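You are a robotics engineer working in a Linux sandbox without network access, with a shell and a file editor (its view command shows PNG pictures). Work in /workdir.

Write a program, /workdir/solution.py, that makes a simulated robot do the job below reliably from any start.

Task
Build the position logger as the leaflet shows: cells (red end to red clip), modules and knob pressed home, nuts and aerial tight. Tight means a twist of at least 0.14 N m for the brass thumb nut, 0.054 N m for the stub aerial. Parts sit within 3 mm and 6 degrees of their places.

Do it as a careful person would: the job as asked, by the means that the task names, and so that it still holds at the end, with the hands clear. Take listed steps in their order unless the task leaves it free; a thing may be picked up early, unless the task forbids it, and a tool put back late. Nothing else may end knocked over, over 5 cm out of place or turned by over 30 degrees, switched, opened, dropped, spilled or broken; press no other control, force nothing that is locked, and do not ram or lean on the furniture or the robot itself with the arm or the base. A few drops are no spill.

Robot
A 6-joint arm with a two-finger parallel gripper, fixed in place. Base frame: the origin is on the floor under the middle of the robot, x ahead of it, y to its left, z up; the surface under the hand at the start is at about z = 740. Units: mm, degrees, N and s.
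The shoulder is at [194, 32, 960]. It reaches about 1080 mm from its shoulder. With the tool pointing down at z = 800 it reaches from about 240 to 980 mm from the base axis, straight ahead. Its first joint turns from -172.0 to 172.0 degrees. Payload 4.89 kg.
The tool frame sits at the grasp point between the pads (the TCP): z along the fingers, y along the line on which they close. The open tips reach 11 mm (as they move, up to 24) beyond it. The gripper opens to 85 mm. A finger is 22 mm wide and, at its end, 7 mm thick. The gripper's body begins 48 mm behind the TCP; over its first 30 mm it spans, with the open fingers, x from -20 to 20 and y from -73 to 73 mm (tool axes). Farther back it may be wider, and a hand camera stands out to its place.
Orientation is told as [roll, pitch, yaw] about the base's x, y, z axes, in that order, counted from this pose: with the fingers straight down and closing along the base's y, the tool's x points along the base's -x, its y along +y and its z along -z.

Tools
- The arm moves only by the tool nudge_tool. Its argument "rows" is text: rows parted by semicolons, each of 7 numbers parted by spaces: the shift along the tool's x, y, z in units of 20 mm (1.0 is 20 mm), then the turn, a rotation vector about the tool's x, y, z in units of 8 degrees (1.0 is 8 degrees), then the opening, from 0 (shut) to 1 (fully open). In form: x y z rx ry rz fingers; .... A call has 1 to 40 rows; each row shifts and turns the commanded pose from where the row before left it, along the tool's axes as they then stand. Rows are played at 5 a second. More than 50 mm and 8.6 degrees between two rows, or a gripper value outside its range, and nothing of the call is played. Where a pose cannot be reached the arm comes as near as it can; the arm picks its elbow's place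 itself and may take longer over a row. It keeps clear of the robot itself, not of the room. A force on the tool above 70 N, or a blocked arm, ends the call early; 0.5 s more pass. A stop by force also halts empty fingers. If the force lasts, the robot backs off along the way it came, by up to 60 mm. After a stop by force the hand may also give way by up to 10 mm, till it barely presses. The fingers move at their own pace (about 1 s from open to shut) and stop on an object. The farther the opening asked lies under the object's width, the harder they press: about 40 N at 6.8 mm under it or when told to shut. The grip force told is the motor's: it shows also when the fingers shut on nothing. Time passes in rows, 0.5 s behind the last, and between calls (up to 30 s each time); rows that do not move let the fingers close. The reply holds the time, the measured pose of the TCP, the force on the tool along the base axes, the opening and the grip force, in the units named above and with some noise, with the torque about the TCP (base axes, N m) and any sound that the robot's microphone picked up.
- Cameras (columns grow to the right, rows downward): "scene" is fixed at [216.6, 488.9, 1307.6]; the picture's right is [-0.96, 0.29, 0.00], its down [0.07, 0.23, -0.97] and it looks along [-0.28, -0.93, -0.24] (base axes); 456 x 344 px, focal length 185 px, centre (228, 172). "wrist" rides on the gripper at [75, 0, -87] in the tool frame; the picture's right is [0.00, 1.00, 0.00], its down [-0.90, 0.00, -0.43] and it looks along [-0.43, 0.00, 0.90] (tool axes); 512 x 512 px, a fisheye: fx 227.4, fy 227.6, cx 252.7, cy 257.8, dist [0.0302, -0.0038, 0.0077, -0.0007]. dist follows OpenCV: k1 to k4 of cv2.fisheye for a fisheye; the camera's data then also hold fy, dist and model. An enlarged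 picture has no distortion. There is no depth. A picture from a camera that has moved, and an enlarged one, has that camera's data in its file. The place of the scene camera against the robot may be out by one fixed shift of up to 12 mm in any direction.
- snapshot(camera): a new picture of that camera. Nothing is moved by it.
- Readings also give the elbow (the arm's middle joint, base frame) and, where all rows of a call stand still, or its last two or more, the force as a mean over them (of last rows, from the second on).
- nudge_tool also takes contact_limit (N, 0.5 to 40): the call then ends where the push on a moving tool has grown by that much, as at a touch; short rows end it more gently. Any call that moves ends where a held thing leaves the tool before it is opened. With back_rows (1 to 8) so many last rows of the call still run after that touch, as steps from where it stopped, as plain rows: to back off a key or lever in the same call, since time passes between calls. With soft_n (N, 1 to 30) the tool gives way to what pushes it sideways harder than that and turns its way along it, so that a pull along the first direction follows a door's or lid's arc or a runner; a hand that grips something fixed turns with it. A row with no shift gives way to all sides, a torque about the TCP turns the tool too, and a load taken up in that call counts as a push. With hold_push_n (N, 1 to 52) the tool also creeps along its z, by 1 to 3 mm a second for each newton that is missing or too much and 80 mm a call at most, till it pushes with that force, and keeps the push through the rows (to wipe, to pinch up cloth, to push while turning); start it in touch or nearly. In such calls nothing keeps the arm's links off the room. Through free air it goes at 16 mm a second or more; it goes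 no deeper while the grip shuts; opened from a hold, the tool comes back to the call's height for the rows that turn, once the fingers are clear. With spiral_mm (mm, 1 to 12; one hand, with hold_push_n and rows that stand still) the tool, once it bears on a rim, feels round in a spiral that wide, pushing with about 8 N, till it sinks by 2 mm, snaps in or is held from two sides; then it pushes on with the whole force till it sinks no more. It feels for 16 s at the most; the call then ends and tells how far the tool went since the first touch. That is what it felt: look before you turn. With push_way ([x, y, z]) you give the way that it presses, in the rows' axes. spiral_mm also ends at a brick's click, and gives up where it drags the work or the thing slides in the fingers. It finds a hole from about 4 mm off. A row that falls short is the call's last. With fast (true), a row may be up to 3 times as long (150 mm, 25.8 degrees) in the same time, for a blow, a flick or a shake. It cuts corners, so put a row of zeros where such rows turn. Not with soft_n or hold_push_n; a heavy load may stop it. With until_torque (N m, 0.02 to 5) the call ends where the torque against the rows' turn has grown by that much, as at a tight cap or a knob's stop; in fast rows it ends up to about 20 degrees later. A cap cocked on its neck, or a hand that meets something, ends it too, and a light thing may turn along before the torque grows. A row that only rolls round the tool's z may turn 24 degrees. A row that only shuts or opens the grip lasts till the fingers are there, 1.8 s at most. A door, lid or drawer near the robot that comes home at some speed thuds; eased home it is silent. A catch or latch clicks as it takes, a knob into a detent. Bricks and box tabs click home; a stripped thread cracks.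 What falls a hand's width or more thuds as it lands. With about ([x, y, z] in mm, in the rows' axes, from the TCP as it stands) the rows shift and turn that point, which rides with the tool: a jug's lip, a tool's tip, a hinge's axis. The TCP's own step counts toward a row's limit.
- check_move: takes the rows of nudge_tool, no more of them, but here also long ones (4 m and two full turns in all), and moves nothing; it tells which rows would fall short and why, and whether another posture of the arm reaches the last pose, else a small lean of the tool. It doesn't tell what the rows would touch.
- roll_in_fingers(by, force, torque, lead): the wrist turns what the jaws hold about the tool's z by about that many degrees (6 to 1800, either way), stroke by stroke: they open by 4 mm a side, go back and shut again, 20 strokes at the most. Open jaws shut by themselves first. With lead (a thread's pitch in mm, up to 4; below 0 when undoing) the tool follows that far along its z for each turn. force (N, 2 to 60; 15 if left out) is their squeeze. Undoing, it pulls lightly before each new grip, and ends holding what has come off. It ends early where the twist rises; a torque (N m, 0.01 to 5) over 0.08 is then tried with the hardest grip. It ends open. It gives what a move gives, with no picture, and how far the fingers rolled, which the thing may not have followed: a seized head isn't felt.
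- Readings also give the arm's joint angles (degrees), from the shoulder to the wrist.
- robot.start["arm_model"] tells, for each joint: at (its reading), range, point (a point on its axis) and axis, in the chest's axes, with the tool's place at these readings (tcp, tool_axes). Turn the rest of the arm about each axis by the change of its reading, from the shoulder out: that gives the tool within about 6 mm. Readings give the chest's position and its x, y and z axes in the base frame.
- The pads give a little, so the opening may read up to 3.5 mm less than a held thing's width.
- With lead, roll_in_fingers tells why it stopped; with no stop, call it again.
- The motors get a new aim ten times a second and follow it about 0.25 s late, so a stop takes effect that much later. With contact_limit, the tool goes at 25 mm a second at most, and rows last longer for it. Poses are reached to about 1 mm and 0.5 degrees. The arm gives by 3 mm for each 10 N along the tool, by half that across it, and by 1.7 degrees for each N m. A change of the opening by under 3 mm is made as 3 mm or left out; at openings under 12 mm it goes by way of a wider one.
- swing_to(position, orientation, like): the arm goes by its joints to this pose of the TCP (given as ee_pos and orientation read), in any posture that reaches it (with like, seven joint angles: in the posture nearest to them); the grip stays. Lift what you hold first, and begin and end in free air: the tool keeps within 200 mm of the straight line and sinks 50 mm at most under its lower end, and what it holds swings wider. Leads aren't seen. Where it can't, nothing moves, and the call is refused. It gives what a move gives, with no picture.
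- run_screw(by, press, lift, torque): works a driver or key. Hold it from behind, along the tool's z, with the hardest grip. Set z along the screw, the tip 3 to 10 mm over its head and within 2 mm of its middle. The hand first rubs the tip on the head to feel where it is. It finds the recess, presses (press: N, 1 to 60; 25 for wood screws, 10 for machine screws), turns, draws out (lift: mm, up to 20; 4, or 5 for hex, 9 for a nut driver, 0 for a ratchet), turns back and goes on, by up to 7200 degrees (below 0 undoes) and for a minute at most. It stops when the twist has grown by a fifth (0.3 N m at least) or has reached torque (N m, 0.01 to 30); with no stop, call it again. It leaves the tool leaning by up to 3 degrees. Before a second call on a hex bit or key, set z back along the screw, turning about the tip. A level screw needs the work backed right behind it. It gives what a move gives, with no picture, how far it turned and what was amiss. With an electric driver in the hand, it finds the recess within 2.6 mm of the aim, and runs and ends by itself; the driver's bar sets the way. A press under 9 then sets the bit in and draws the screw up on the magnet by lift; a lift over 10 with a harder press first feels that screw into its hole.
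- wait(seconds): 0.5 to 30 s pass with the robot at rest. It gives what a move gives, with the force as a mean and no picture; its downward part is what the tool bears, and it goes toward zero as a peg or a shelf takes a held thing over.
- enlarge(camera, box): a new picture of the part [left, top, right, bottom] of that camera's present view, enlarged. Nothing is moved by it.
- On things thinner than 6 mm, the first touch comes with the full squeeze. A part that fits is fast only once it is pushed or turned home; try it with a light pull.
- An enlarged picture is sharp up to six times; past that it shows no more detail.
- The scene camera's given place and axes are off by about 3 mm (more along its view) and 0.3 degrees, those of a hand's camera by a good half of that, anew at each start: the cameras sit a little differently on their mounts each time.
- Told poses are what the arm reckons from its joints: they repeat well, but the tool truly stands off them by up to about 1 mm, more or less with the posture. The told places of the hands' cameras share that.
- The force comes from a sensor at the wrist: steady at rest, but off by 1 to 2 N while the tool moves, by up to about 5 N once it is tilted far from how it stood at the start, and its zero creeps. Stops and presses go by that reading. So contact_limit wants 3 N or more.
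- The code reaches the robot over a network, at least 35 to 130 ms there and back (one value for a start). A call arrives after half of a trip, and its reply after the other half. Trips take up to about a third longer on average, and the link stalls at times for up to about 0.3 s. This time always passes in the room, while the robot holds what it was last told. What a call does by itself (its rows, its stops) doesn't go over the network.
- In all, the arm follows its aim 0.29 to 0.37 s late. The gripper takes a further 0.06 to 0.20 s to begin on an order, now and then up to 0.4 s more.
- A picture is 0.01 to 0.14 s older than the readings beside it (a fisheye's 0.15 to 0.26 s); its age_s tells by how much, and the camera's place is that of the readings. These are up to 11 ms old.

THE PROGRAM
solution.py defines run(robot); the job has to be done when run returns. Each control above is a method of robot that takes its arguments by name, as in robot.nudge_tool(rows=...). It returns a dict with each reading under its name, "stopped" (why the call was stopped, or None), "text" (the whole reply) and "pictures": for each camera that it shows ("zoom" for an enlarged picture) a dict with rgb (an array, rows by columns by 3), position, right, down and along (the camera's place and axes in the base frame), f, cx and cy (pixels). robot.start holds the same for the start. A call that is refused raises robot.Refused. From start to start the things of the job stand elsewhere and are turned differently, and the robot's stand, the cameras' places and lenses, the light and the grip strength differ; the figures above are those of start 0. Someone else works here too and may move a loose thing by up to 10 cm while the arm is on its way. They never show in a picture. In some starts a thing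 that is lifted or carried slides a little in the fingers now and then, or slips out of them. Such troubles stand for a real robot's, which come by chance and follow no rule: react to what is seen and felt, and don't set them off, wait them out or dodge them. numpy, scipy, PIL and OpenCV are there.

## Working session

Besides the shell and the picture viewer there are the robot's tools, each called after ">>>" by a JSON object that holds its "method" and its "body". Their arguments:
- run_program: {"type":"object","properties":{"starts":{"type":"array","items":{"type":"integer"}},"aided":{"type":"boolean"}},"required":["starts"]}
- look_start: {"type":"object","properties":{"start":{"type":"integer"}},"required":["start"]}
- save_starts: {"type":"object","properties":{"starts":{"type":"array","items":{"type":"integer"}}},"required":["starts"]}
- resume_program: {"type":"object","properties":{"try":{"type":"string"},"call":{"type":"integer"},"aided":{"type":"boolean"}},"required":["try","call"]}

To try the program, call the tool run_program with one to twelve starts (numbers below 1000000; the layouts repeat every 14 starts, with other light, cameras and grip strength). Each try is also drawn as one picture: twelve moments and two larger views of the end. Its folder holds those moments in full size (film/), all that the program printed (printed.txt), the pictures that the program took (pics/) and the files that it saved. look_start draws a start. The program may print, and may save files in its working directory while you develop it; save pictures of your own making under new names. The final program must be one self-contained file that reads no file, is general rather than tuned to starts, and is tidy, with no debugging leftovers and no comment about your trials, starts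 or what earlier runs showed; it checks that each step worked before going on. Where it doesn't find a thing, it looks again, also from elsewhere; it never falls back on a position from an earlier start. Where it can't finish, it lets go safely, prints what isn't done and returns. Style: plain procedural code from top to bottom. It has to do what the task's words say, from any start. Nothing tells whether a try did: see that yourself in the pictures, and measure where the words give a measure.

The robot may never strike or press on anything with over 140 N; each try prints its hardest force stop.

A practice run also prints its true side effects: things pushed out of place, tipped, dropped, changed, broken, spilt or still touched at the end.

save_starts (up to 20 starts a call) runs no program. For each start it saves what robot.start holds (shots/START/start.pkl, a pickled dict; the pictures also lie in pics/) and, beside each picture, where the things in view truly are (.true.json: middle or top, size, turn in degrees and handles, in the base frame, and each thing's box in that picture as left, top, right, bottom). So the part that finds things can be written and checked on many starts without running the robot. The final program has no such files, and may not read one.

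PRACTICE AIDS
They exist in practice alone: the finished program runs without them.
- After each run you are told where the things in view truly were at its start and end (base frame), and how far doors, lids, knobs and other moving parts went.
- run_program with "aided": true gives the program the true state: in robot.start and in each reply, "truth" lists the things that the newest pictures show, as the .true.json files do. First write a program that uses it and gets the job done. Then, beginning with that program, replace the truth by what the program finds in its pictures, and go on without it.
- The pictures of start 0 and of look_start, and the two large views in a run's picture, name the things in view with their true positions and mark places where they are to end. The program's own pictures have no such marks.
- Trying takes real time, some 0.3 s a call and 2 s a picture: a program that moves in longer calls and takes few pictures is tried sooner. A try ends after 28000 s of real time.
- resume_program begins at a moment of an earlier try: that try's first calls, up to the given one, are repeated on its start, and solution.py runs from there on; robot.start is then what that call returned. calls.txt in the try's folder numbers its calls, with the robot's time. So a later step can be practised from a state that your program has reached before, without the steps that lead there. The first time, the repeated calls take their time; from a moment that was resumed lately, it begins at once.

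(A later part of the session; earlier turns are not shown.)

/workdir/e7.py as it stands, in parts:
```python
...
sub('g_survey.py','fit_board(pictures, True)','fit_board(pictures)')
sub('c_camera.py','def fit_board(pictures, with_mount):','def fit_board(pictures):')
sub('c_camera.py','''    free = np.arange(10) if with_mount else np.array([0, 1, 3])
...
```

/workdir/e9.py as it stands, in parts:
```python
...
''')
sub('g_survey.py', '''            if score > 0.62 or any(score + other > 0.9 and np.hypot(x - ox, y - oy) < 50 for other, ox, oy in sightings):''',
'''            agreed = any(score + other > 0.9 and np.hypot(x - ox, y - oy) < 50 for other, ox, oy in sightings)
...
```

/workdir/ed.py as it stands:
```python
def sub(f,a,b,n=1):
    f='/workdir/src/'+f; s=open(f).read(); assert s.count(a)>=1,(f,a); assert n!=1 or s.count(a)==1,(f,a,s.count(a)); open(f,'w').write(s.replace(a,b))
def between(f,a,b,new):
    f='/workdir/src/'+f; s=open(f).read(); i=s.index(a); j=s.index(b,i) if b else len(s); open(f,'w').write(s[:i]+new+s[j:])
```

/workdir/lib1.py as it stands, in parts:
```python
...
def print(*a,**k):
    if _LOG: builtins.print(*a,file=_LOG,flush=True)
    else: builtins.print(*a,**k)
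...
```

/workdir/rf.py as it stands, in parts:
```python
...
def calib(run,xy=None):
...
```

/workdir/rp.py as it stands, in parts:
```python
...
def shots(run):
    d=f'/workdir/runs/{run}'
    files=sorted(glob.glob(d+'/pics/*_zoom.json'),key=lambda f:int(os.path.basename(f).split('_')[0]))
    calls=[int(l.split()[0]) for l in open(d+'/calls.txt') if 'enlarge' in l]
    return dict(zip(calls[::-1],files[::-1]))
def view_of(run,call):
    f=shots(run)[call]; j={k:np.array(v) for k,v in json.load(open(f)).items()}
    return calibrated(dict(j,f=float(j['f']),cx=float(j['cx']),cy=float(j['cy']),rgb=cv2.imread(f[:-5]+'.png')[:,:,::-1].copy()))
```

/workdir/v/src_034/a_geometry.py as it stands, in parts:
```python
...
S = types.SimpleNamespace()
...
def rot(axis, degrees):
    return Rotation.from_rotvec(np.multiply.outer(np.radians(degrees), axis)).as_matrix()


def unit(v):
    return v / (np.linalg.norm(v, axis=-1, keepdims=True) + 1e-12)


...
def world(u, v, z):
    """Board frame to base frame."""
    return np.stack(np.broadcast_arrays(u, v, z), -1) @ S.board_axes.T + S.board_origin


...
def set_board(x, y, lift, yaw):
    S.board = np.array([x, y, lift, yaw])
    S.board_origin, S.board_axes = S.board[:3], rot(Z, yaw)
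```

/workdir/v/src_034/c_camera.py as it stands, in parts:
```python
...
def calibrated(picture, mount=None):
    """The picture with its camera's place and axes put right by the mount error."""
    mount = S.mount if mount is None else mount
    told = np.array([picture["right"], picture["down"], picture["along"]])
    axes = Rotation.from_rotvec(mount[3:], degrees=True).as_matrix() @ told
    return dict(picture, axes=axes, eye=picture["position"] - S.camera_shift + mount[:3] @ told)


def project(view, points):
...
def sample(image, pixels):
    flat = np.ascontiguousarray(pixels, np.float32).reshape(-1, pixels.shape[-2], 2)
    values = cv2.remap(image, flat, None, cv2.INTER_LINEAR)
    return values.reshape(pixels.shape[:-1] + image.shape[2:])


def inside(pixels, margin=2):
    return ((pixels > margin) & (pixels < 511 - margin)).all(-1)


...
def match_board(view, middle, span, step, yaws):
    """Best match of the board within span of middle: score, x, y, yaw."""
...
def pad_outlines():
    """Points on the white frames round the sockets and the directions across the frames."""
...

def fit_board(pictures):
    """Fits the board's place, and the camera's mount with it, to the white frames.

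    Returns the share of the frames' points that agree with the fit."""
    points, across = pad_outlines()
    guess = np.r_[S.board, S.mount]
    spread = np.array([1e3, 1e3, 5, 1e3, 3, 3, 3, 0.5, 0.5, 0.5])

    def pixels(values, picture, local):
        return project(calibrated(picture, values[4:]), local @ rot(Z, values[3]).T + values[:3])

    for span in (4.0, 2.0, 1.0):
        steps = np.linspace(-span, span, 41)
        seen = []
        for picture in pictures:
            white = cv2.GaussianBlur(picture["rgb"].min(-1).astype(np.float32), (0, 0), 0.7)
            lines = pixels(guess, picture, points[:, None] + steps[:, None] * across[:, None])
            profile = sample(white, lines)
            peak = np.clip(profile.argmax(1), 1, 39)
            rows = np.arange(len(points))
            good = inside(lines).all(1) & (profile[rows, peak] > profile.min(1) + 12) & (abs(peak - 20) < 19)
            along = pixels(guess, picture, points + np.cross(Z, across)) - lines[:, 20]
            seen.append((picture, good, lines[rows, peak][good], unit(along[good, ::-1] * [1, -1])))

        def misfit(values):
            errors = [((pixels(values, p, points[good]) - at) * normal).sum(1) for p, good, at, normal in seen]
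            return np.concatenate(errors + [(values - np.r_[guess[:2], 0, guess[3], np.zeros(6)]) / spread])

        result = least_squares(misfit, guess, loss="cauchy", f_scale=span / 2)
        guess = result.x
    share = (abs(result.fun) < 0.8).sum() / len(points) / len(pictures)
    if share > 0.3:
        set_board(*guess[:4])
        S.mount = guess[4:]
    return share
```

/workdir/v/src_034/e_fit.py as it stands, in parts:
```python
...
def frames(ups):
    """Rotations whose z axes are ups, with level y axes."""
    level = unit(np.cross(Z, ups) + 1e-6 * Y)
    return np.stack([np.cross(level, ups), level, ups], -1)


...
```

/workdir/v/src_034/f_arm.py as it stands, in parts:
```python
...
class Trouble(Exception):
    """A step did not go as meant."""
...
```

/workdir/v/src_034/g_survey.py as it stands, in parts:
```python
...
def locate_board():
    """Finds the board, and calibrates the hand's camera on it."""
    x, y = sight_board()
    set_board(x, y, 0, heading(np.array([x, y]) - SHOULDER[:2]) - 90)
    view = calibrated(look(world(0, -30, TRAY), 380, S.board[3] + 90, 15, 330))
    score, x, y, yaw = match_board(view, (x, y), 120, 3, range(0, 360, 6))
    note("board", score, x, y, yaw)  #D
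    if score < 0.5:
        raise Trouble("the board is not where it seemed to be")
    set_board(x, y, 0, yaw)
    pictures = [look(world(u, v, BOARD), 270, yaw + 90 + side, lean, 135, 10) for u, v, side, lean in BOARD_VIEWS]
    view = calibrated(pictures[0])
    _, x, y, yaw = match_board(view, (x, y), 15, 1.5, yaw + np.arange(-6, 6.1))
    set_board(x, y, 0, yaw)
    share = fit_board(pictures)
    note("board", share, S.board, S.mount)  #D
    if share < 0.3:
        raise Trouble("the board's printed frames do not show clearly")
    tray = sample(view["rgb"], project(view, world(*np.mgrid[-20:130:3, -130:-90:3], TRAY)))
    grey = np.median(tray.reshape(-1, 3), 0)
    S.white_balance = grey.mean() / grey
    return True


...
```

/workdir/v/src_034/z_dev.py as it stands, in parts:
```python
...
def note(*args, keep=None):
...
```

View /workdir/a.png

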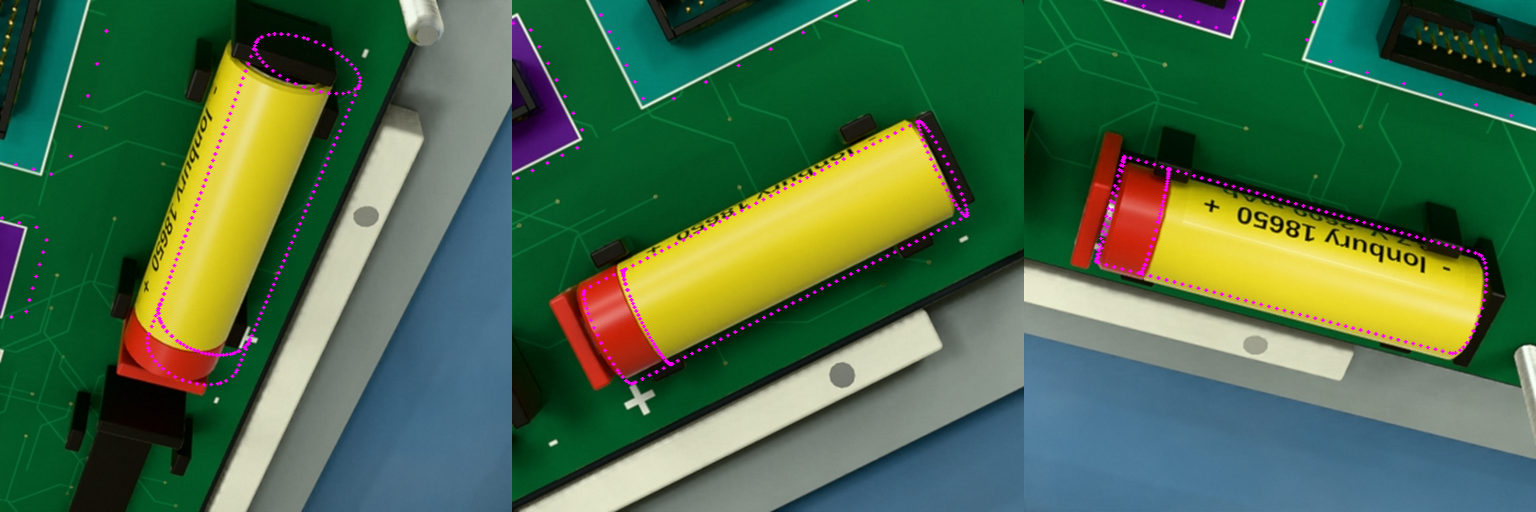

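```bash
cd /workdir && grep -h " board " runs/03[01]*/out.txt | grep "\[" | cut -c1-150; cat > t52.py <<'E'
from rf import *
for s in (208,209,210,211,212,214,215,213):
    run=f'034_start{s}'; calib(run)
ims=[]
pts,_=pad_outlines()
for c in sorted(shots(run))[1:9]:
    v=view_of(run,c)
    im=cv2.resize(v['rgb'][:,:,::-1],(1024,1024),interpolation=cv2.INTER_CUBIC)
    P=project(v,world(*pts.T))*2+0.5
    for p in P: cv2.circle(im,(int(p[0]*4),int(p[1]*4)),5,(255,0,255),-1,cv2.LINE_AA,2)
    x,y=np.clip(P.mean(0).astype(int)-190,0,1024-380)
    ims.append(im[y:y+380,x:x+380])
cv2.imwrite('a.png',np.vstack([np.hstack(ims[:4]),np.hstack(ims[4:])]))
E
python t52.py
```

```text
29 39s board 0.77 [ 549.34 -510.41    0.72  269.98] [ 1.46  0.88 -0.44  0.12  0.13  0.23] 
29 40s board 0.78 [ 550.08 -460.01   -0.18  270.01] [-1.   -0.02 -3.86  0.06  0.05 -0.21] 
29 40s board 0.76 [ 549.34 -509.34   -0.49  269.99] [ 0.29 -1.08 -3.84  0.03  0.13  0.03] 
32 51s board 0.77 [ 551.46 -309.76   -0.24  270.03] [-0.79 -2.3  -2.3   0.22  0.14 -0.03] 
36 69s board 0.76 [ 549.88 -510.2    -0.34  270.04] [ 0.52 -1.42 -2.93  0.43  0.3   0.03] 
28 38s board 0.79 [ 499.81 -409.82   -0.45  269.92] [ 1.19 -0.41  0.95 -0.11  0.18 -0.07] 
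36 67s board 0.81 [ 550.32 -309.92   -0.4   270.04] [ 2.2   0.35  0.97  0.19  0.15 -0.06] 
28 38s board 0.81 [ 549.64 -510.52    0.31  270.05] [ 0.2   1.67 -1.31 -0.02  0.19 -0.03] 
28 36s board 0.82 [ 649.85 -410.54   -0.09  269.94] [ 0.25 -0.68  0.69 -0.05 -0.28  0.03] 
29 39s board 0.78 [ 549.33 -510.45    0.44  269.93] [ 1.13  0.42 -0.    0.21  0.06  0.18] 
28 32s board 0.81 [325.63 735.33   0.18 314.83] [ 0.8  -1.22 -4.24  0.21  0.2  -0.22] 
28 37s board 0.77 [ 549.91 -509.53   -0.08  270.05] [ 0.29  0.19  0.89  0.13 -0.12 -0.01] 
28 42s board 0.82 [ 499.76 -460.22    0.56  270.01] [ 0.19 -1.67 -1.5   0.06  0.06 -0.04] 
board 0.7366071428571429 [325.29 735.87  -0.34 315.12] [ 0.9   0.79  0.36  0.09 -0.12 -0.25] [140. 130. 112.]
board 0.7879464285714286 [ 550.63 -360.56   -0.11  270.01] [ 0.26  0.28 -1.26 -0.01  0.06 -0.02] [188.  176.  154.5]
board 0.7537202380952381 [ 550.2  -510.69   -0.14  269.97] [ 0.51 -0.05  2.34  0.1   0.05  0.06] [156. 165. 153.]
board 0.8087797619047619 [ 499.71 -460.38   -0.21  269.97] [-0.29  1.1  -0.6   0.25 -0.15  0.04] [197. 203. 199.]
board 0.8117559523809523 [ 499.82 -409.9    -0.08  269.96] [-0.7  -0.46  0.67 -0.   -0.1  -0.08] [193. 192. 186.]
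board 0.7849702380952381 [ 550.71 -460.48   -1.1   269.99] [ 0.48 -1.16 -1.49  0.36 -0.09  0.08] [137. 134. 118.]
board 0.7938988095238095 [ 651.21 -359.22   -0.24  270.1 ] [ 1.02 -0.98  0.59 -0.2   0.01  0.08] [145. 144. 137.]
board 0.5282738095238095 [ 552.8  -312.97   -0.32  270.  ] [-0.83 -1.34  1.81  0.16  0.06 -0.  ] [139. 149. 139.]
```

View /workdir/a.png

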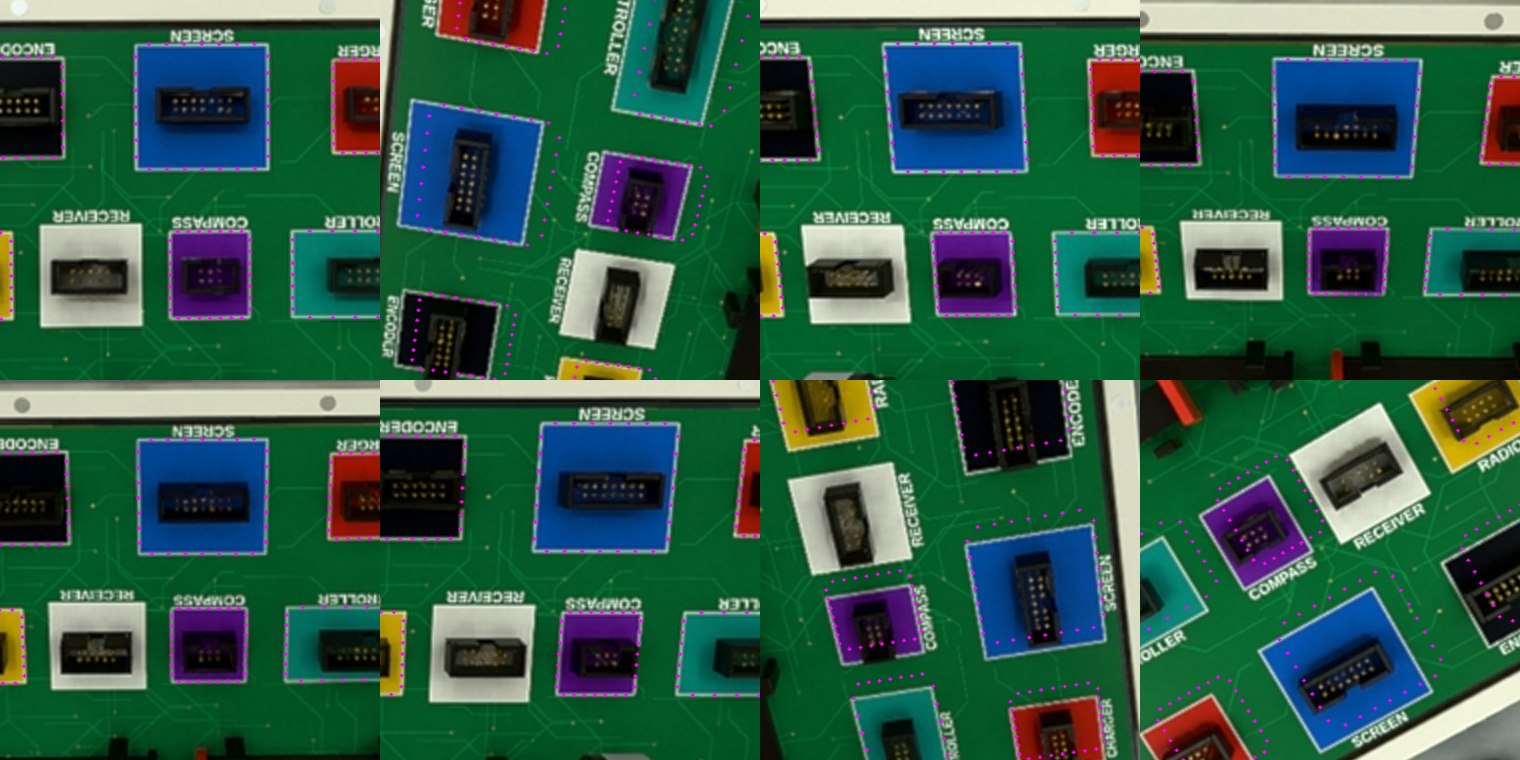

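```bash
cd /workdir && python - <<'E'
from ed import *
between('c_camera.py','def fit_board(pictures):','        def misfit(values):','''def fit_board(pictures):
    """Fits the board's place, and the camera's mount with it, to the white frames, sought in each picture by itself.

    Returns the share of the frames' points that agree with the fit in the worst picture."""
    points, across = pad_outlines()
    guess = np.r_[S.board, S.mount]
    spread = np.array([1e3, 1e3, 5, 1e3, 3, 3, 3, 0.5, 0.5, 0.5])

    def pixels(values, picture, local):
        return project(calibrated(picture, values[4:]), local @ rot(Z, values[3]).T + values[:3])

    for astray, span in ((20, 2.5), (4, 2.0), (0, 1.5), (0, 1.0)):
        steps = np.linspace(-span, span, 41)
        shifts = np.mgrid[-astray:astray + 0.1:0.8, -astray:astray + 0.1:0.8, 0:1].reshape(3, -1, 1).transpose(1, 2, 0)
        seen = []
        for picture in pictures:
            white = cv2.GaussianBlur(picture["rgb"].min(-1).astype(np.float32), (0, 0), 0.7)
            ridges = cv2.GaussianBlur(np.clip(white - cv2.GaussianBlur(white, (0, 0), 2), -15, 15), (0, 0), 1)
            frames_at = points + shifts[sample(ridges, pixels(guess, picture, points + shifts)).sum(1).argmax()]
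            lines = pixels(guess, picture, frames_at[:, None] + steps[:, None] * across[:, None])
            profile = sample(white, lines)
            peak = np.clip(profile.argmax(1), 1, 39)
            rows = np.arange(len(points))
            good = inside(lines).all(1) & (profile[rows, peak] > profile.min(1) + 12) & (abs(peak - 20) < 19)
            along = pixels(guess, picture, frames_at + np.cross(Z, across)) - lines[:, 20]
            seen.append((picture, good, lines[rows, peak][good], unit(along[good, ::-1] * [1, -1])))

''')
s=open('src/c_camera.py').read()
print(s[s.index('def fit_board'):])
E
cat ed.py
```

```text
def fit_board(pictures):
    """Fits the board's place, and the camera's mount with it, to the white frames, sought in each picture by itself.

    Returns the share of the frames' points that agree with the fit in the worst picture."""
    points, across = pad_outlines()
    guess = np.r_[S.board, S.mount]
    spread = np.array([1e3, 1e3, 5, 1e3, 3, 3, 3, 0.5, 0.5, 0.5])

    def pixels(values, picture, local):
        return project(calibrated(picture, values[4:]), local @ rot(Z, values[3]).T + values[:3])

    for astray, span in ((20, 2.5), (4, 2.0), (0, 1.5), (0, 1.0)):
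        steps = np.linspace(-span, span, 41)
        shifts = np.mgrid[-astray:astray + 0.1:0.8, -astray:astray + 0.1:0.8, 0:1].reshape(3, -1, 1).transpose(1, 2, 0)
        seen = []
        for picture in pictures:
            white = cv2.GaussianBlur(picture["rgb"].min(-1).astype(np.float32), (0, 0), 0.7)
            ridges = cv2.GaussianBlur(np.clip(white - cv2.GaussianBlur(white, (0, 0), 2), -15, 15), (0, 0), 1)
            frames_at = points + shifts[sample(ridges, pixels(guess, picture, points + shifts)).sum(1).argmax()]
            lines = pixels(guess, picture, frames_at[:, None] + steps[:, None] * across[:, None])
            profile = sample(white, lines)
            peak = np.clip(profile.argmax(1), 1, 39)
            rows = np.arange(len(points))
            good = inside(lines).all(1) & (profile[rows, peak] > profile.min(1) + 12) & (abs(peak - 20) < 19)
            along = pixels(guess, picture, frames_at + np.cross(Z, across)) - lines[:, 20]
            seen.append((picture, good, lines[rows, peak][good], unit(along[good, ::-1] * [1, -1])))

        def misfit(values):
            errors = [((pixels(values, p, points[good]) - at) * normal).sum(1) for p, good, at, normal in seen]
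            return np.concatenate(errors + [(values - np.r_[guess[:2], 0, guess[3], np.zeros(6)]) / spread])

        result = least_squares(misfit, guess, loss="cauchy", f_scale=span / 2)
        guess = result.x
    share = (abs(result.fun) < 0.8).sum() / len(points) / len(pictures)
    if share > 0.3:
        set_board(*guess[:4])
        S.mount = guess[4:]
    return share



def sub(f,a,b,n=1):
    f='/workdir/src/'+f; s=open(f).read(); assert s.count(a)>=1,(f,a); assert n!=1 or s.count(a)==1,(f,a,s.count(a)); open(f,'w').write(s.replace(a,b))
def between(f,a,b,new):
    f='/workdir/src/'+f; s=open(f).read(); i=s.index(a); j=s.index(b,i) if b else len(s); open(f,'w').write(s[:i]+new+s[j:])
```

```bash
cd /workdir && python - <<'E'
from ed import *
between('c_camera.py','def fit_board(pictures):',None,'''def fit_board(pictures):
    """Fits the board's place, and the camera's mount with it, to the white frames, sought in each picture by itself.

    Returns the share of the frames' points that agree with the fit in the worst picture."""
    points, across = pad_outlines()
    guess = np.r_[S.board, S.mount]
    spread = np.array([1e3, 1e3, 5, 1e3, 3, 3, 3, 0.5, 0.5, 0.5])

    def pixels(values, picture, local):
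        return project(calibrated(picture, values[4:]), local @ rot(Z, values[3]).T + values[:3])

    def misses(values):
        return [((pixels(values, p, points[good]) - at) * normal).sum(1) for p, good, at, normal in seen]

    def misfit(values):
        return np.concatenate(misses(values) + [(values - np.r_[guess[:2], 0, guess[3], np.zeros(6)]) / spread])

    for astray, span, tolerance in ((24, 2.5, 6), (6, 2, 1.5), (0, 1.5, 0.8), (0, 1, 0.5)):
        steps, offsets, seen = np.linspace(-span, span, 41), np.arange(-astray, astray + 0.1, 0.75), []
        shifts = (offsets[:, None, None] * X + offsets[:, None] * Y).reshape(-1, 1, 3)
        for picture in pictures:
            white = cv2.GaussianBlur(picture["rgb"].min(-1).astype(np.float32), (0, 0), 0.7)
            ridges = cv2.GaussianBlur(np.clip(white - cv2.GaussianBlur(white, (0, 0), 2), -15, 15), (0, 0), 1)
            shifted = points + shifts[sample(ridges, pixels(guess, picture, points + shifts)).sum(1).argmax()]
            lines = pixels(guess, picture, shifted[:, None] + steps[:, None] * across[:, None])
            profile = sample(white, lines)
            peak = np.clip(profile.argmax(1), 1, 39)
            rows = np.arange(len(points))
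            good = inside(lines).all(1) & (profile[rows, peak] > profile.min(1) + 12) & (abs(peak - 20) < 19)
            along = pixels(guess, picture, shifted + np.cross(Z, across)) - lines[:, 20]
            seen.append((picture, good, lines[rows, peak][good], unit(along[good, ::-1] * [1, -1])))
        guess = least_squares(misfit, guess, loss="cauchy", f_scale=tolerance).x
    shares = [(abs(miss) < 1).sum() / len(points) for miss in misses(guess)]
    S.dev_shares = np.array(shares)  #D
    set_board(*guess[:4])
    S.mount = guess[4:]
    return min(shares)


''')
E
sed -i 's/^    shares = \[(abs(miss) < 1).sum() \/ len(points) for miss in misses(guess)\]$/&/' src/c_camera.py
cat > t53.py <<'E'
from rf import *
import sys
src=open('/workdir/src/c_camera.py').read().replace('#D','')
import rp,rf
exec(src,rp.__dict__); rf.fit_board=rp.fit_board
runs=sorted(glob.glob('runs/03[014]_*'))+sorted(glob.glob('runs/02[6-9]_*'))
for r in runs:
    run=os.path.basename(r)
    try:
        t=time.time(); print(run,end=' '); calib(run); print('     ',S.dev_shares,round(time.time()-t,1))
    except Exception as e: print('ERR',repr(e))
E
python t53.py
```

```text
030_start109 board 0.0 [  769. -1061.     0.   144.] [0. 0. 0. 0. 0. 0.] [0. 0. 0.]
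      [0. 0. 0. 0. 0. 0. 0. 0.] 1.3
030_start5016 board 0.0 [  397. -1088.     0.    30.] [0. 0. 0. 0. 0. 0.] [0. 0. 0.]
      [0. 0. 0. 0. 0. 0. 0. 0.] 1.2
030_start5019 board 0.0 [  823. -1091.     0.   228.] [0. 0. 0. 0. 0. 0.] [0. 0. 0.]
      [0. 0. 0. 0. 0. 0. 0. 0.] 1.2
030_start5057 board 0.0 [ 505. -983.    0.  318.] [0. 0. 0. 0. 0. 0.] [0. 0. 0.]
      [0. 0. 0. 0. 0. 0. 0. 0.] 1.2
030_start7 board 0.6666666666666666 [ 550.18 -509.9    -0.84  270.05] [ 0.47 -1.41 -2.95  0.43  0.29  0.03] [160. 156. 139.]
      [0.81 0.86 0.78 0.77 0.82 0.67 0.83 0.86] 1.3
031_start100 board 0.6845238095238095 [ 499.71 -409.42   -1.17  269.92] [ 1.18 -0.4   0.95 -0.11  0.18 -0.07] [146. 146. 136.]
      [0.88 0.8  0.75 0.8  0.85 0.68 0.85 0.88] 1.3
031_start101 board 0.0 [ 457. -923.    0.  174.] [0. 0. 0. 0. 0. 0.] [0. 0. 0.]
      [0. 0. 0. 0. 0. 0. 0. 0.] 1.3
031_start105 board 0.7023809523809523 [ 550.14 -510.49   -0.22  270.04] [ 0.21  1.64 -1.3  -0.01  0.19 -0.03] [152. 147. 136.]
      [0.88 0.83 0.8  0.84 0.83 0.7  0.82 0.86] 1.3
031_start107 board 0.7202380952380952 [ 650.06 -410.21   -0.72  269.94] [ 0.25 -0.69  0.68 -0.05 -0.28  0.03] [125. 126. 115.]
      [0.9  0.88 0.75 0.88 0.83 0.72 0.84 0.87] 1.3
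031_start109 board 0.0 [  769. -1058.     0.   144.] [0. 0. 0. 0. 0. 0.] [0. 0. 0.]
      [0. 0. 0. 0. 0. 0. 0. 0.] 1.3
031_start110 board 0.5357142857142857 [325.94 735.43  -0.54 314.83] [ 0.72 -1.13 -4.26  0.2   0.19 -0.22] [135. 123. 103.]
      [0.89 0.86 0.82 0.89 0.89 0.54 0.9  0.87] 1.4
031_start112 board 0.6666666666666666 [ 549.92 -509.89   -0.68  270.05] [ 0.26  0.15  0.87  0.14 -0.12 -0.02] [162. 158. 149.]
      [0.9  0.85 0.69 0.8  0.83 0.67 0.85 0.85] 1.3
031_start113 board 0.7440476190476191 [ 499.56 -460.51   -0.47  270.01] [ 0.22 -1.72 -1.5   0.07  0.07 -0.04] [140. 141. 132.]
      [0.86 0.86 0.76 0.86 0.88 0.74 0.84 0.89] 1.4
034_start208 board 0.6666666666666666 [325.3  735.86  -0.33 315.12] [ 0.93  0.79  0.36  0.09 -0.11 -0.24] [140. 130. 112.]
      [0.8  0.8  0.67 0.81 0.78 0.67 0.77 0.83] 1.3
034_start209 board 0.6726190476190477 [ 550.63 -360.56   -0.1   270.02] [ 0.25  0.31 -1.26 -0.02  0.06 -0.02] [188.  176.  154.5]
      [0.81 0.85 0.74 0.83 0.82 0.67 0.82 0.84] 1.3
034_start210 board 0.6190476190476191 [ 550.2  -510.69   -0.14  269.97] [ 0.52 -0.1   2.34  0.11  0.05  0.06] [156. 165. 153.]
      [0.81 0.78 0.68 0.81 0.81 0.62 0.78 0.83] 1.2
034_start211 board 0.75 [ 499.71 -460.38   -0.2   269.97] [-0.27  1.12 -0.62  0.25 -0.14  0.04] [197. 203. 199.]
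      [0.85 0.84 0.77 0.84 0.83 0.75 0.86 0.88] 1.3
034_start212 board 0.6785714285714286 [ 499.82 -409.9    -0.07  269.96] [-0.71 -0.46  0.67 -0.   -0.1  -0.08] [193. 192. 186.]
      [0.89 0.85 0.72 0.89 0.81 0.68 0.86 0.86] 1.2
034_start213 board 0.6071428571428571 [ 550.03 -310.04   -1.39  269.98] [ 1.88 -3.88  2.11  0.08  0.02 -0.  ] [140. 150. 140.]
      [0.9  0.83 0.61 0.85 0.83 0.72 0.82 0.89] 1.3
034_start214 board 0.6904761904761905 [ 550.71 -460.48   -1.1   269.99] [ 0.47 -1.13 -1.51  0.35 -0.09  0.08] [137. 134. 118.]
      [0.9  0.83 0.7  0.82 0.84 0.69 0.84 0.86] 1.3
034_start215 board 0.6071428571428571 [ 651.22 -359.23   -0.26  270.09] [ 1.02 -0.98  0.62 -0.2   0.01  0.07] [145. 144. 137.]
      [0.9  0.8  0.61 0.85 0.85 0.66 0.9  0.89] 1.3
026_start109 ERR FileNotFoundError(2, 'No such file or directory')/workdir/rf.py:21: RuntimeWarning: invalid value encountered in divide
  grey=np.median(tray.reshape(-1,3),0); S.white_balance=grey.mean()/grey
```

```bash
cd /workdir && python - <<'E'
from ed import *
sub('c_camera.py','''    """Fits the board's place, and the camera's mount with it, to the white frames, sought in each picture by itself.

    Returns the share of the frames' points that agree with the fit in the worst picture."""
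''','''    """Fits the board's place, and the camera's mount with it, to the white frames, sought in each picture by itself."""
''')
between('c_camera.py','    shares = [(abs(miss)',None,'''    shares = sorted((abs(miss) < 1).sum() / len(points) for miss in misses(guess))
    note("board", np.array(shares), guess)  #D
    if np.mean(shares[:3]) < 0.4:
        raise Trouble("the board's printed frames do not agree between the views")
    set_board(*guess[:4])
    S.mount = guess[4:]


''')
sub('g_survey.py','''    share = fit_board(pictures)
    note("board", share, S.board, S.mount)  #D
    if share < 0.3:
        raise Trouble("the board's printed frames do not show clearly")
''','''    fit_board(pictures)
''')
E
cat > t54.py <<'E'
import rf
from rf import *
rng=np.random.default_rng(0)
raw0=rf.raw
import io,contextlib
for run in ['034_start213','034_start208','031_start110','034_start210','034_start215','030_start7','031_start107']:
    rf.raw=raw0; calib(run); b0,m0=S.board.copy(),S.mount.copy()
    worst=np.zeros(4); fails=0
    for k in range(12):
        d=rng.normal(size=6)*[3.5,3.5,5,0.4,0.4,0.4]
        def raw(run,call):
            p=raw0(run,call); told=np.array([p['right'],p['down'],p['along']])
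            ax=Rotation.from_rotvec(d[3:],degrees=True).as_matrix()@told
            return dict(p,position=p['position']+d[:3]@told,right=ax[0],down=ax[1],along=ax[2])
        rf.raw=raw
        try:
            with contextlib.redirect_stdout(io.StringIO()): calib(run)
            worst=np.maximum(worst,abs(S.board-b0))
        except Trouble as t: fails+=1; print('  fail',d)
    print('   worst',worst,'fails',fails)
E
python t54.py
```

```text
board None [ 550.03 -310.04   -1.39  269.98] [ 1.88 -3.88  2.11  0.08  0.02 -0.  ] [140. 150. 140.]
   worst [0.   0.   0.02 0.  ] fails 0
board None [325.3  735.86  -0.33 315.12] [ 0.93  0.79  0.36  0.09 -0.11 -0.24] [140. 130. 112.]
   worst [0.   0.   0.03 0.01] fails 0
board None [325.94 735.43  -0.54 314.83] [ 0.72 -1.13 -4.26  0.2   0.19 -0.22] [135. 123. 103.]
  fail [-1.86 -0.83  9.08 -0.02  0.03 -0.59]
  fail [-0.72 -3.65  3.07 -0.08 -0.17  0.21]
  fail [ 2.82 -1.67  0.82 -0.52 -0.19  0.55]
   worst [0.01 0.   0.01 0.01] fails 3
board None [ 550.2  -510.69   -0.14  269.97] [ 0.52 -0.1   2.34  0.11  0.05  0.06] [156. 165. 153.]
  fail [ -0.77  -1.85 -14.68   0.05  -0.43  -0.4 ]
   worst [0.   0.   0.01 0.  ] fails 1
board None [ 651.22 -359.23   -0.26  270.09] [ 1.02 -0.98  0.62 -0.2   0.01  0.07] [145. 144. 137.]
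  fail [ 1.12 -3.75  5.95 -0.68 -0.42  0.09]
  fail [ 5.92  2.18 -7.65  0.81 -0.16 -0.35]
   worst [0.   0.   0.01 0.01] fails 2
board None [ 550.18 -509.9    -0.84  270.05] [ 0.47 -1.41 -2.95  0.43  0.29  0.03] [160. 156. 139.]
  fail [-3.98 -0.55  5.39 -0.37  0.78 -0.36]
   worst [0.   0.   0.02 0.  ] fails 1
board None [ 650.06 -410.21   -0.72  269.94] [ 0.25 -0.69  0.68 -0.05 -0.28  0.03] [125. 126. 115.]
  fail [ -1.04  -1.21 -12.53  -0.34  -0.08   0.61]
  fail [ 0.76 -2.37  5.72 -0.76 -0.09  0.27]
   worst [0.   0.   0.02 0.  ] fails 2
```

```bash
cd /workdir && python - <<'E'
import cv2,numpy as np
ims=[]
for s in (208,209,210,211,212,214,215):
    im=cv2.imread(f'runs/034_start{s}/film.png')[600:1000,760:1160]
    im=cv2.resize(im,(500,500),interpolation=cv2.INTER_CUBIC); cv2.putText(im,str(s),(5,25),0,0.9,(255,255,255),2); ims.append(im)
ims.append(np.zeros_like(ims[0]))
cv2.imwrite('b.png',np.vstack([np.hstack(ims[:4]),np.hstack(ims[4:])]))
E
```

```text
(no output)
```

View /workdir/b.png

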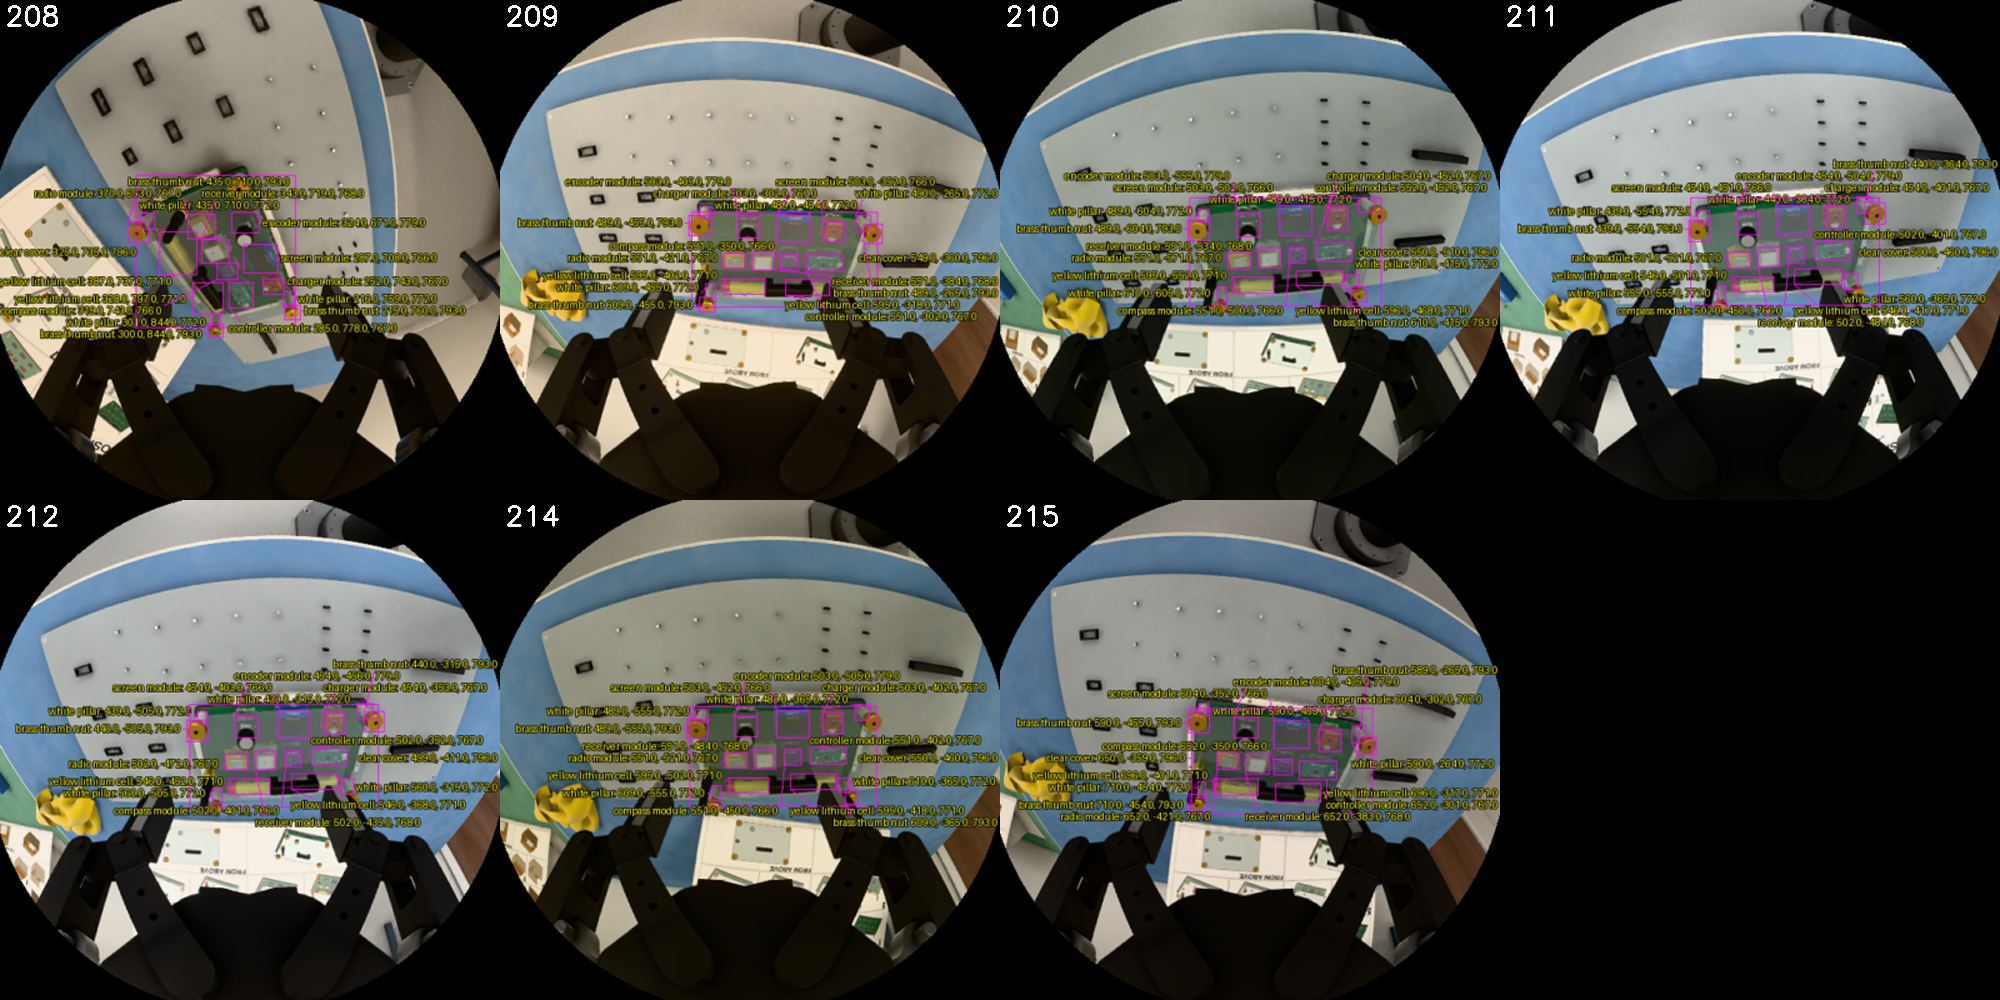

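```bash
cd /workdir && cat > t55.py <<'E'
import rf,rp
from rf import *
src=open('/workdir/src/c_camera.py').read().replace('#D','')
src=src.replace('            lines = pixels(guess','            astray and print((shifted-points)[0,:2],end=" ")\n            lines = pixels(guess').replace('    for astray, span','    print("start",guess)\n    for astray, span').replace('f_scale=tolerance).x','f_scale=tolerance).x; print("->",guess)')
rp.note=lambda *a,**k: print(*a)
exec(src,rp.__dict__); rf.fit_board=rp.fit_board
raw0=rf.raw
for run,d in [('031_start110',[ 2.82,-1.67,0.82,-0.52,-0.19,0.55]),('031_start110',[-0.72,-3.65,3.07,-0.08,-0.17,0.21]),('034_start215',[ 1.12,-3.75,5.95,-0.68,-0.42,0.09]),('030_start7',[-3.98,-0.55,5.39,-0.37,0.78,-0.36])]:
    d=np.array(d)
    def raw(run,call):
        p=raw0(run,call); told=np.array([p['right'],p['down'],p['along']])
        ax=Rotation.from_rotvec(d[3:],degrees=True).as_matrix()@told
        return dict(p,position=p['position']+d[:3]@told,right=ax[0],down=ax[1],along=ax[2])
    rf.raw=raw
    try: calib(run)
    except Trouble as t: print('FAIL')
E
python t55.py
```

```text
start [320.5 734.5   0.  315.    0.    0.    0.    0.    0.    0. ]
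[0.   0.75] [ 6.75 -4.5 ] [  5.25 -10.5 ] [-12.   -1.5] [-0.75 -1.5 ] [ 0.75 -0.75] [ 15.   -12.75] [-13.5   -6.75] -> [312.95 735.11  -4.89 315.2   -6.26  -8.25   1.96   0.58  -2.15  -0.26]
[0.75 0.75] [-0.75  3.75] [0.  1.5] [1.5  0.75] [0. 0.] [0. 0.] [ 3.75 -1.5 ] [-1.5  0. ] -> [315.52 734.63  -5.47 314.78   3.44  -7.54  -0.74   0.58   0.2   -0.73]
-> [315.43 734.68  -5.49 314.85   4.95  -8.03  -1.11   0.65   0.49  -0.72]
-> [315.54 734.52  -4.98 314.83   5.04  -8.37  -1.62   0.72   0.54  -0.75]
board [0.09 0.09 0.26 0.49 0.63 0.76 0.83 0.94] [315.54 734.52  -4.98 314.83   5.04  -8.37  -1.62   0.72   0.54  -0.75]
FAIL
start [322. 733.   0. 315.   0.   0.   0.   0.   0.   0.]
[-21. -12.] [ 4.5 -7.5] [-24.   -11.25] [-21.   -1.5] [-11.25  -2.25] [ 3.   -0.75] [-15.75  -9.  ] [-18.   -4.5] -> [303.28 741.     9.47 319.55 -50.4   31.63 -15.96  -5.8  -10.36   3.23]
[ 6.   -3.75] [ 1.5  -0.75] [2.25 0.75] [-4.5   0.75] [ 0.   -5.25] [4.5 0. ] [ 3.75 -2.25] [-6.   -5.25] -> [298.1  739.27  14.83 320.56 -73.86  26.29 -12.27  -4.91 -15.5    3.85]
-> [297.84 739.01  16.6  320.64 -74.69  23.91 -12.71  -4.31 -15.68   4.02]
-> [297.47 738.91  17.22 320.88 -75.35  21.9  -13.04  -3.88 -15.82   4.18]
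board [0.05 0.07 0.08 0.1  0.11 0.12 0.12 0.18] [297.47 738.91  17.22 320.88 -75.35  21.9  -13.04  -3.88 -15.82   4.18]
FAIL
start [ 646.  -357.5    0.   270.     0.     0.     0.     0.     0.     0. ]
[0. 0.] [-15.75  -6.  ] [-24. -12.] [-21.75 -10.5 ] [ 0.75 -2.25] [1.5 0. ] [-14.25  -7.5 ] [-15.75  -3.75] -> [ 640.36 -348.34  -12.99  271.69   -2.28   12.53    6.99   -3.64   -1.93    1.87]
[1.5  0.75] [-6.    5.25] [ 2.25 -6.  ] [3. 6.] [-0.75 -0.75] [0.75 0.75] [ 3.  -1.5] [0. 0.] -> [ 641.13 -350.39   -6.    270.62    7.1    -2.72   -0.78   -0.44    0.12    0.54]
-> [ 641.13 -350.36   -6.03  270.55    8.34   -2.94   -0.95   -0.42    0.38    0.41]
-> [ 641.15 -350.35   -5.61  270.59    7.93   -3.31   -1.19   -0.33    0.29    0.46]
board [0.1  0.15 0.18 0.26 0.45 0.56 0.61 0.98] [ 641.15 -350.35   -5.61  270.59    7.93   -3.31   -1.19   -0.33    0.29    0.46]
FAIL
start [ 547. -518.    0.  270.    0.    0.    0.    0.    0.    0.]
[-12.   0.] [ 21.75 -15.  ] [  9.   -12.75] [-23.25  -6.  ] [-12.  -3.] [15.75 -9.  ] [-14.25   0.  ] [21.   -2.25] -> [ 542.35 -498.57  -11.56  273.49    8.14  -32.29   27.36    6.66    0.81    2.83]
[-2.25 -1.5 ] [-6.  3.] [-6.  -1.5] [-5.25  1.5 ] [6.   0.75] [-6.   -3.75] [1.5  2.25] [4.5 1.5] -> [ 543.8  -497.37  -11.66  272.31    6.69  -25.42   30.76    5.81    1.05    2.11]
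-> [ 543.71 -497.26  -12.23  272.35    6.47  -26.57   31.81    6.05    1.07    1.88]
-> [ 543.76 -497.32  -12.9   272.18    7.7   -26.81   32.07    6.06    1.37    1.92]
board [0.09 0.11 0.11 0.11 0.12 0.12 0.12 0.17] [ 543.76 -497.32  -12.9   272.18    7.7   -26.81   32.07    6.06    1.37    1.92]
FAIL
```

```bash
cd /workdir && python - <<'E'
from ed import *
between('c_camera.py','def fit_board(pictures):',None,'''def fit_board(pictures):
    """Fits the board's place, and the camera's mount with it, to the white frames.

    At first the frames are sought where each picture by itself shows the board."""
    points, across = pad_outlines()
    guess = np.r_[S.board, S.mount]
    spread = np.array([1e3, 1e3, 5, 1e3, 3, 3, 3, 0.5, 0.5, 0.5])
    starts = [np.r_[match_board(calibrated(each), guess, 24, 1, guess[3:4])[1:3], guess[2:]] for each in pictures]

    def pixels(values, picture, local):
        return project(calibrated(picture, values[4:]), local @ rot(Z, values[3]).T + values[:3])

    def misses(values):
        return [((pixels(values, p, points[good]) - at) * normal).sum(1) for p, good, at, normal in seen]

    def misfit(values):
        return np.concatenate(misses(values) + [(values - np.r_[guess[:2], 0, guess[3], np.zeros(6)]) / spread])

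    for span, tolerance in ((4, 5), (4, 2), (2, 1), (1, 0.5)):
        steps, seen = np.linspace(-span, span, 41), []
        for picture, start in zip(pictures, starts):
            white = cv2.GaussianBlur(picture["rgb"].min(-1).astype(np.float32), (0, 0), 0.7)
            lines = pixels(start, picture, points[:, None] + steps[:, None] * across[:, None])
            profile = sample(white, lines)
            peak = np.clip(profile.argmax(1), 1, 39)
            rows = np.arange(len(points))
            good = inside(lines).all(1) & (profile[rows, peak] > profile.min(1) + 12) & (abs(peak - 20) < 19)
            along = pixels(start, picture, points + np.cross(Z, across)) - lines[:, 20]
            seen.append((picture, good, lines[rows, peak][good], unit(along[good, ::-1] * [1, -1])))
        guess = least_squares(misfit, guess, loss="cauchy", f_scale=tolerance).x
        starts = [guess] * len(pictures)
    shares = sorted((abs(miss) < 1).sum() / len(points) for miss in misses(guess))
    note("board", np.array(shares), guess)  #D
    if np.mean(shares[:3]) < 0.4:
        raise Trouble("the board's printed frames do not agree between the views")
    set_board(*guess[:4])
    S.mount = guess[4:]


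''')
E
sed -i "s/for k in range(12)/for k in range(20)/; s/'031_start107'\]/'031_start107','034_start209','034_start211','034_start214','031_start112']/" t54.py; time python t54.py
```

```text
board None [ 550.03 -310.04   -1.41  269.98] [ 1.87 -3.96  2.14  0.1   0.02 -0.  ] [140. 150. 140.]
   worst [0.   0.   0.01 0.  ] fails 0
board None [325.3  735.87  -0.33 315.12] [ 0.88  0.77  0.36  0.09 -0.12 -0.25] [140. 130. 112.]
   worst [0.   0.   0.02 0.01] fails 0
board None [325.94 735.43  -0.53 314.83] [ 0.78 -1.22 -4.26  0.21  0.2  -0.22] [135. 123. 103.]
   worst [0.   0.   0.03 0.  ] fails 0
board None [ 550.2  -510.69   -0.14  269.97] [ 0.51 -0.06  2.35  0.1   0.05  0.06] [156. 165. 153.]
   worst [0.   0.   0.01 0.  ] fails 0
board None [ 651.21 -359.22   -0.24  270.1 ] [ 1.02 -1.    0.59 -0.19  0.01  0.08] [145. 144. 137.]
   worst [0.   0.   0.01 0.01] fails 0
board None [ 550.18 -509.9    -0.86  270.04] [ 0.52 -1.44 -2.92  0.43  0.3   0.03] [160. 156. 139.]
   worst [0.   0.   0.01 0.  ] fails 0
board None [ 650.06 -410.21   -0.72  269.94] [ 0.24 -0.69  0.68 -0.05 -0.28  0.03] [125. 126. 115.]
   worst [0.   0.   0.01 0.  ] fails 0
board None [ 550.63 -360.56   -0.1   270.01] [ 0.27  0.29 -1.26 -0.02  0.07 -0.02] [188.  176.  154.5]
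   worst [0.   0.   0.02 0.  ] fails 0
board None [ 499.71 -460.38   -0.23  269.97] [-0.3   1.09 -0.59  0.25 -0.15  0.04] [197. 203. 199.]
   worst [0.   0.   0.02 0.  ] fails 0
board None [ 550.71 -460.48   -1.1   269.99] [ 0.44 -1.17 -1.49  0.37 -0.1   0.08] [137. 134. 118.]
   worst [0.   0.   0.01 0.  ] fails 0
board None [ 549.91 -509.9    -0.7   270.05] [ 0.27  0.19  0.87  0.13 -0.12 -0.02] [162. 158. 149.]
   worst [0.   0.   0.02 0.  ] fails 0
real	3m32.279s
user	4m47.403s
sys	0m1.083s
```

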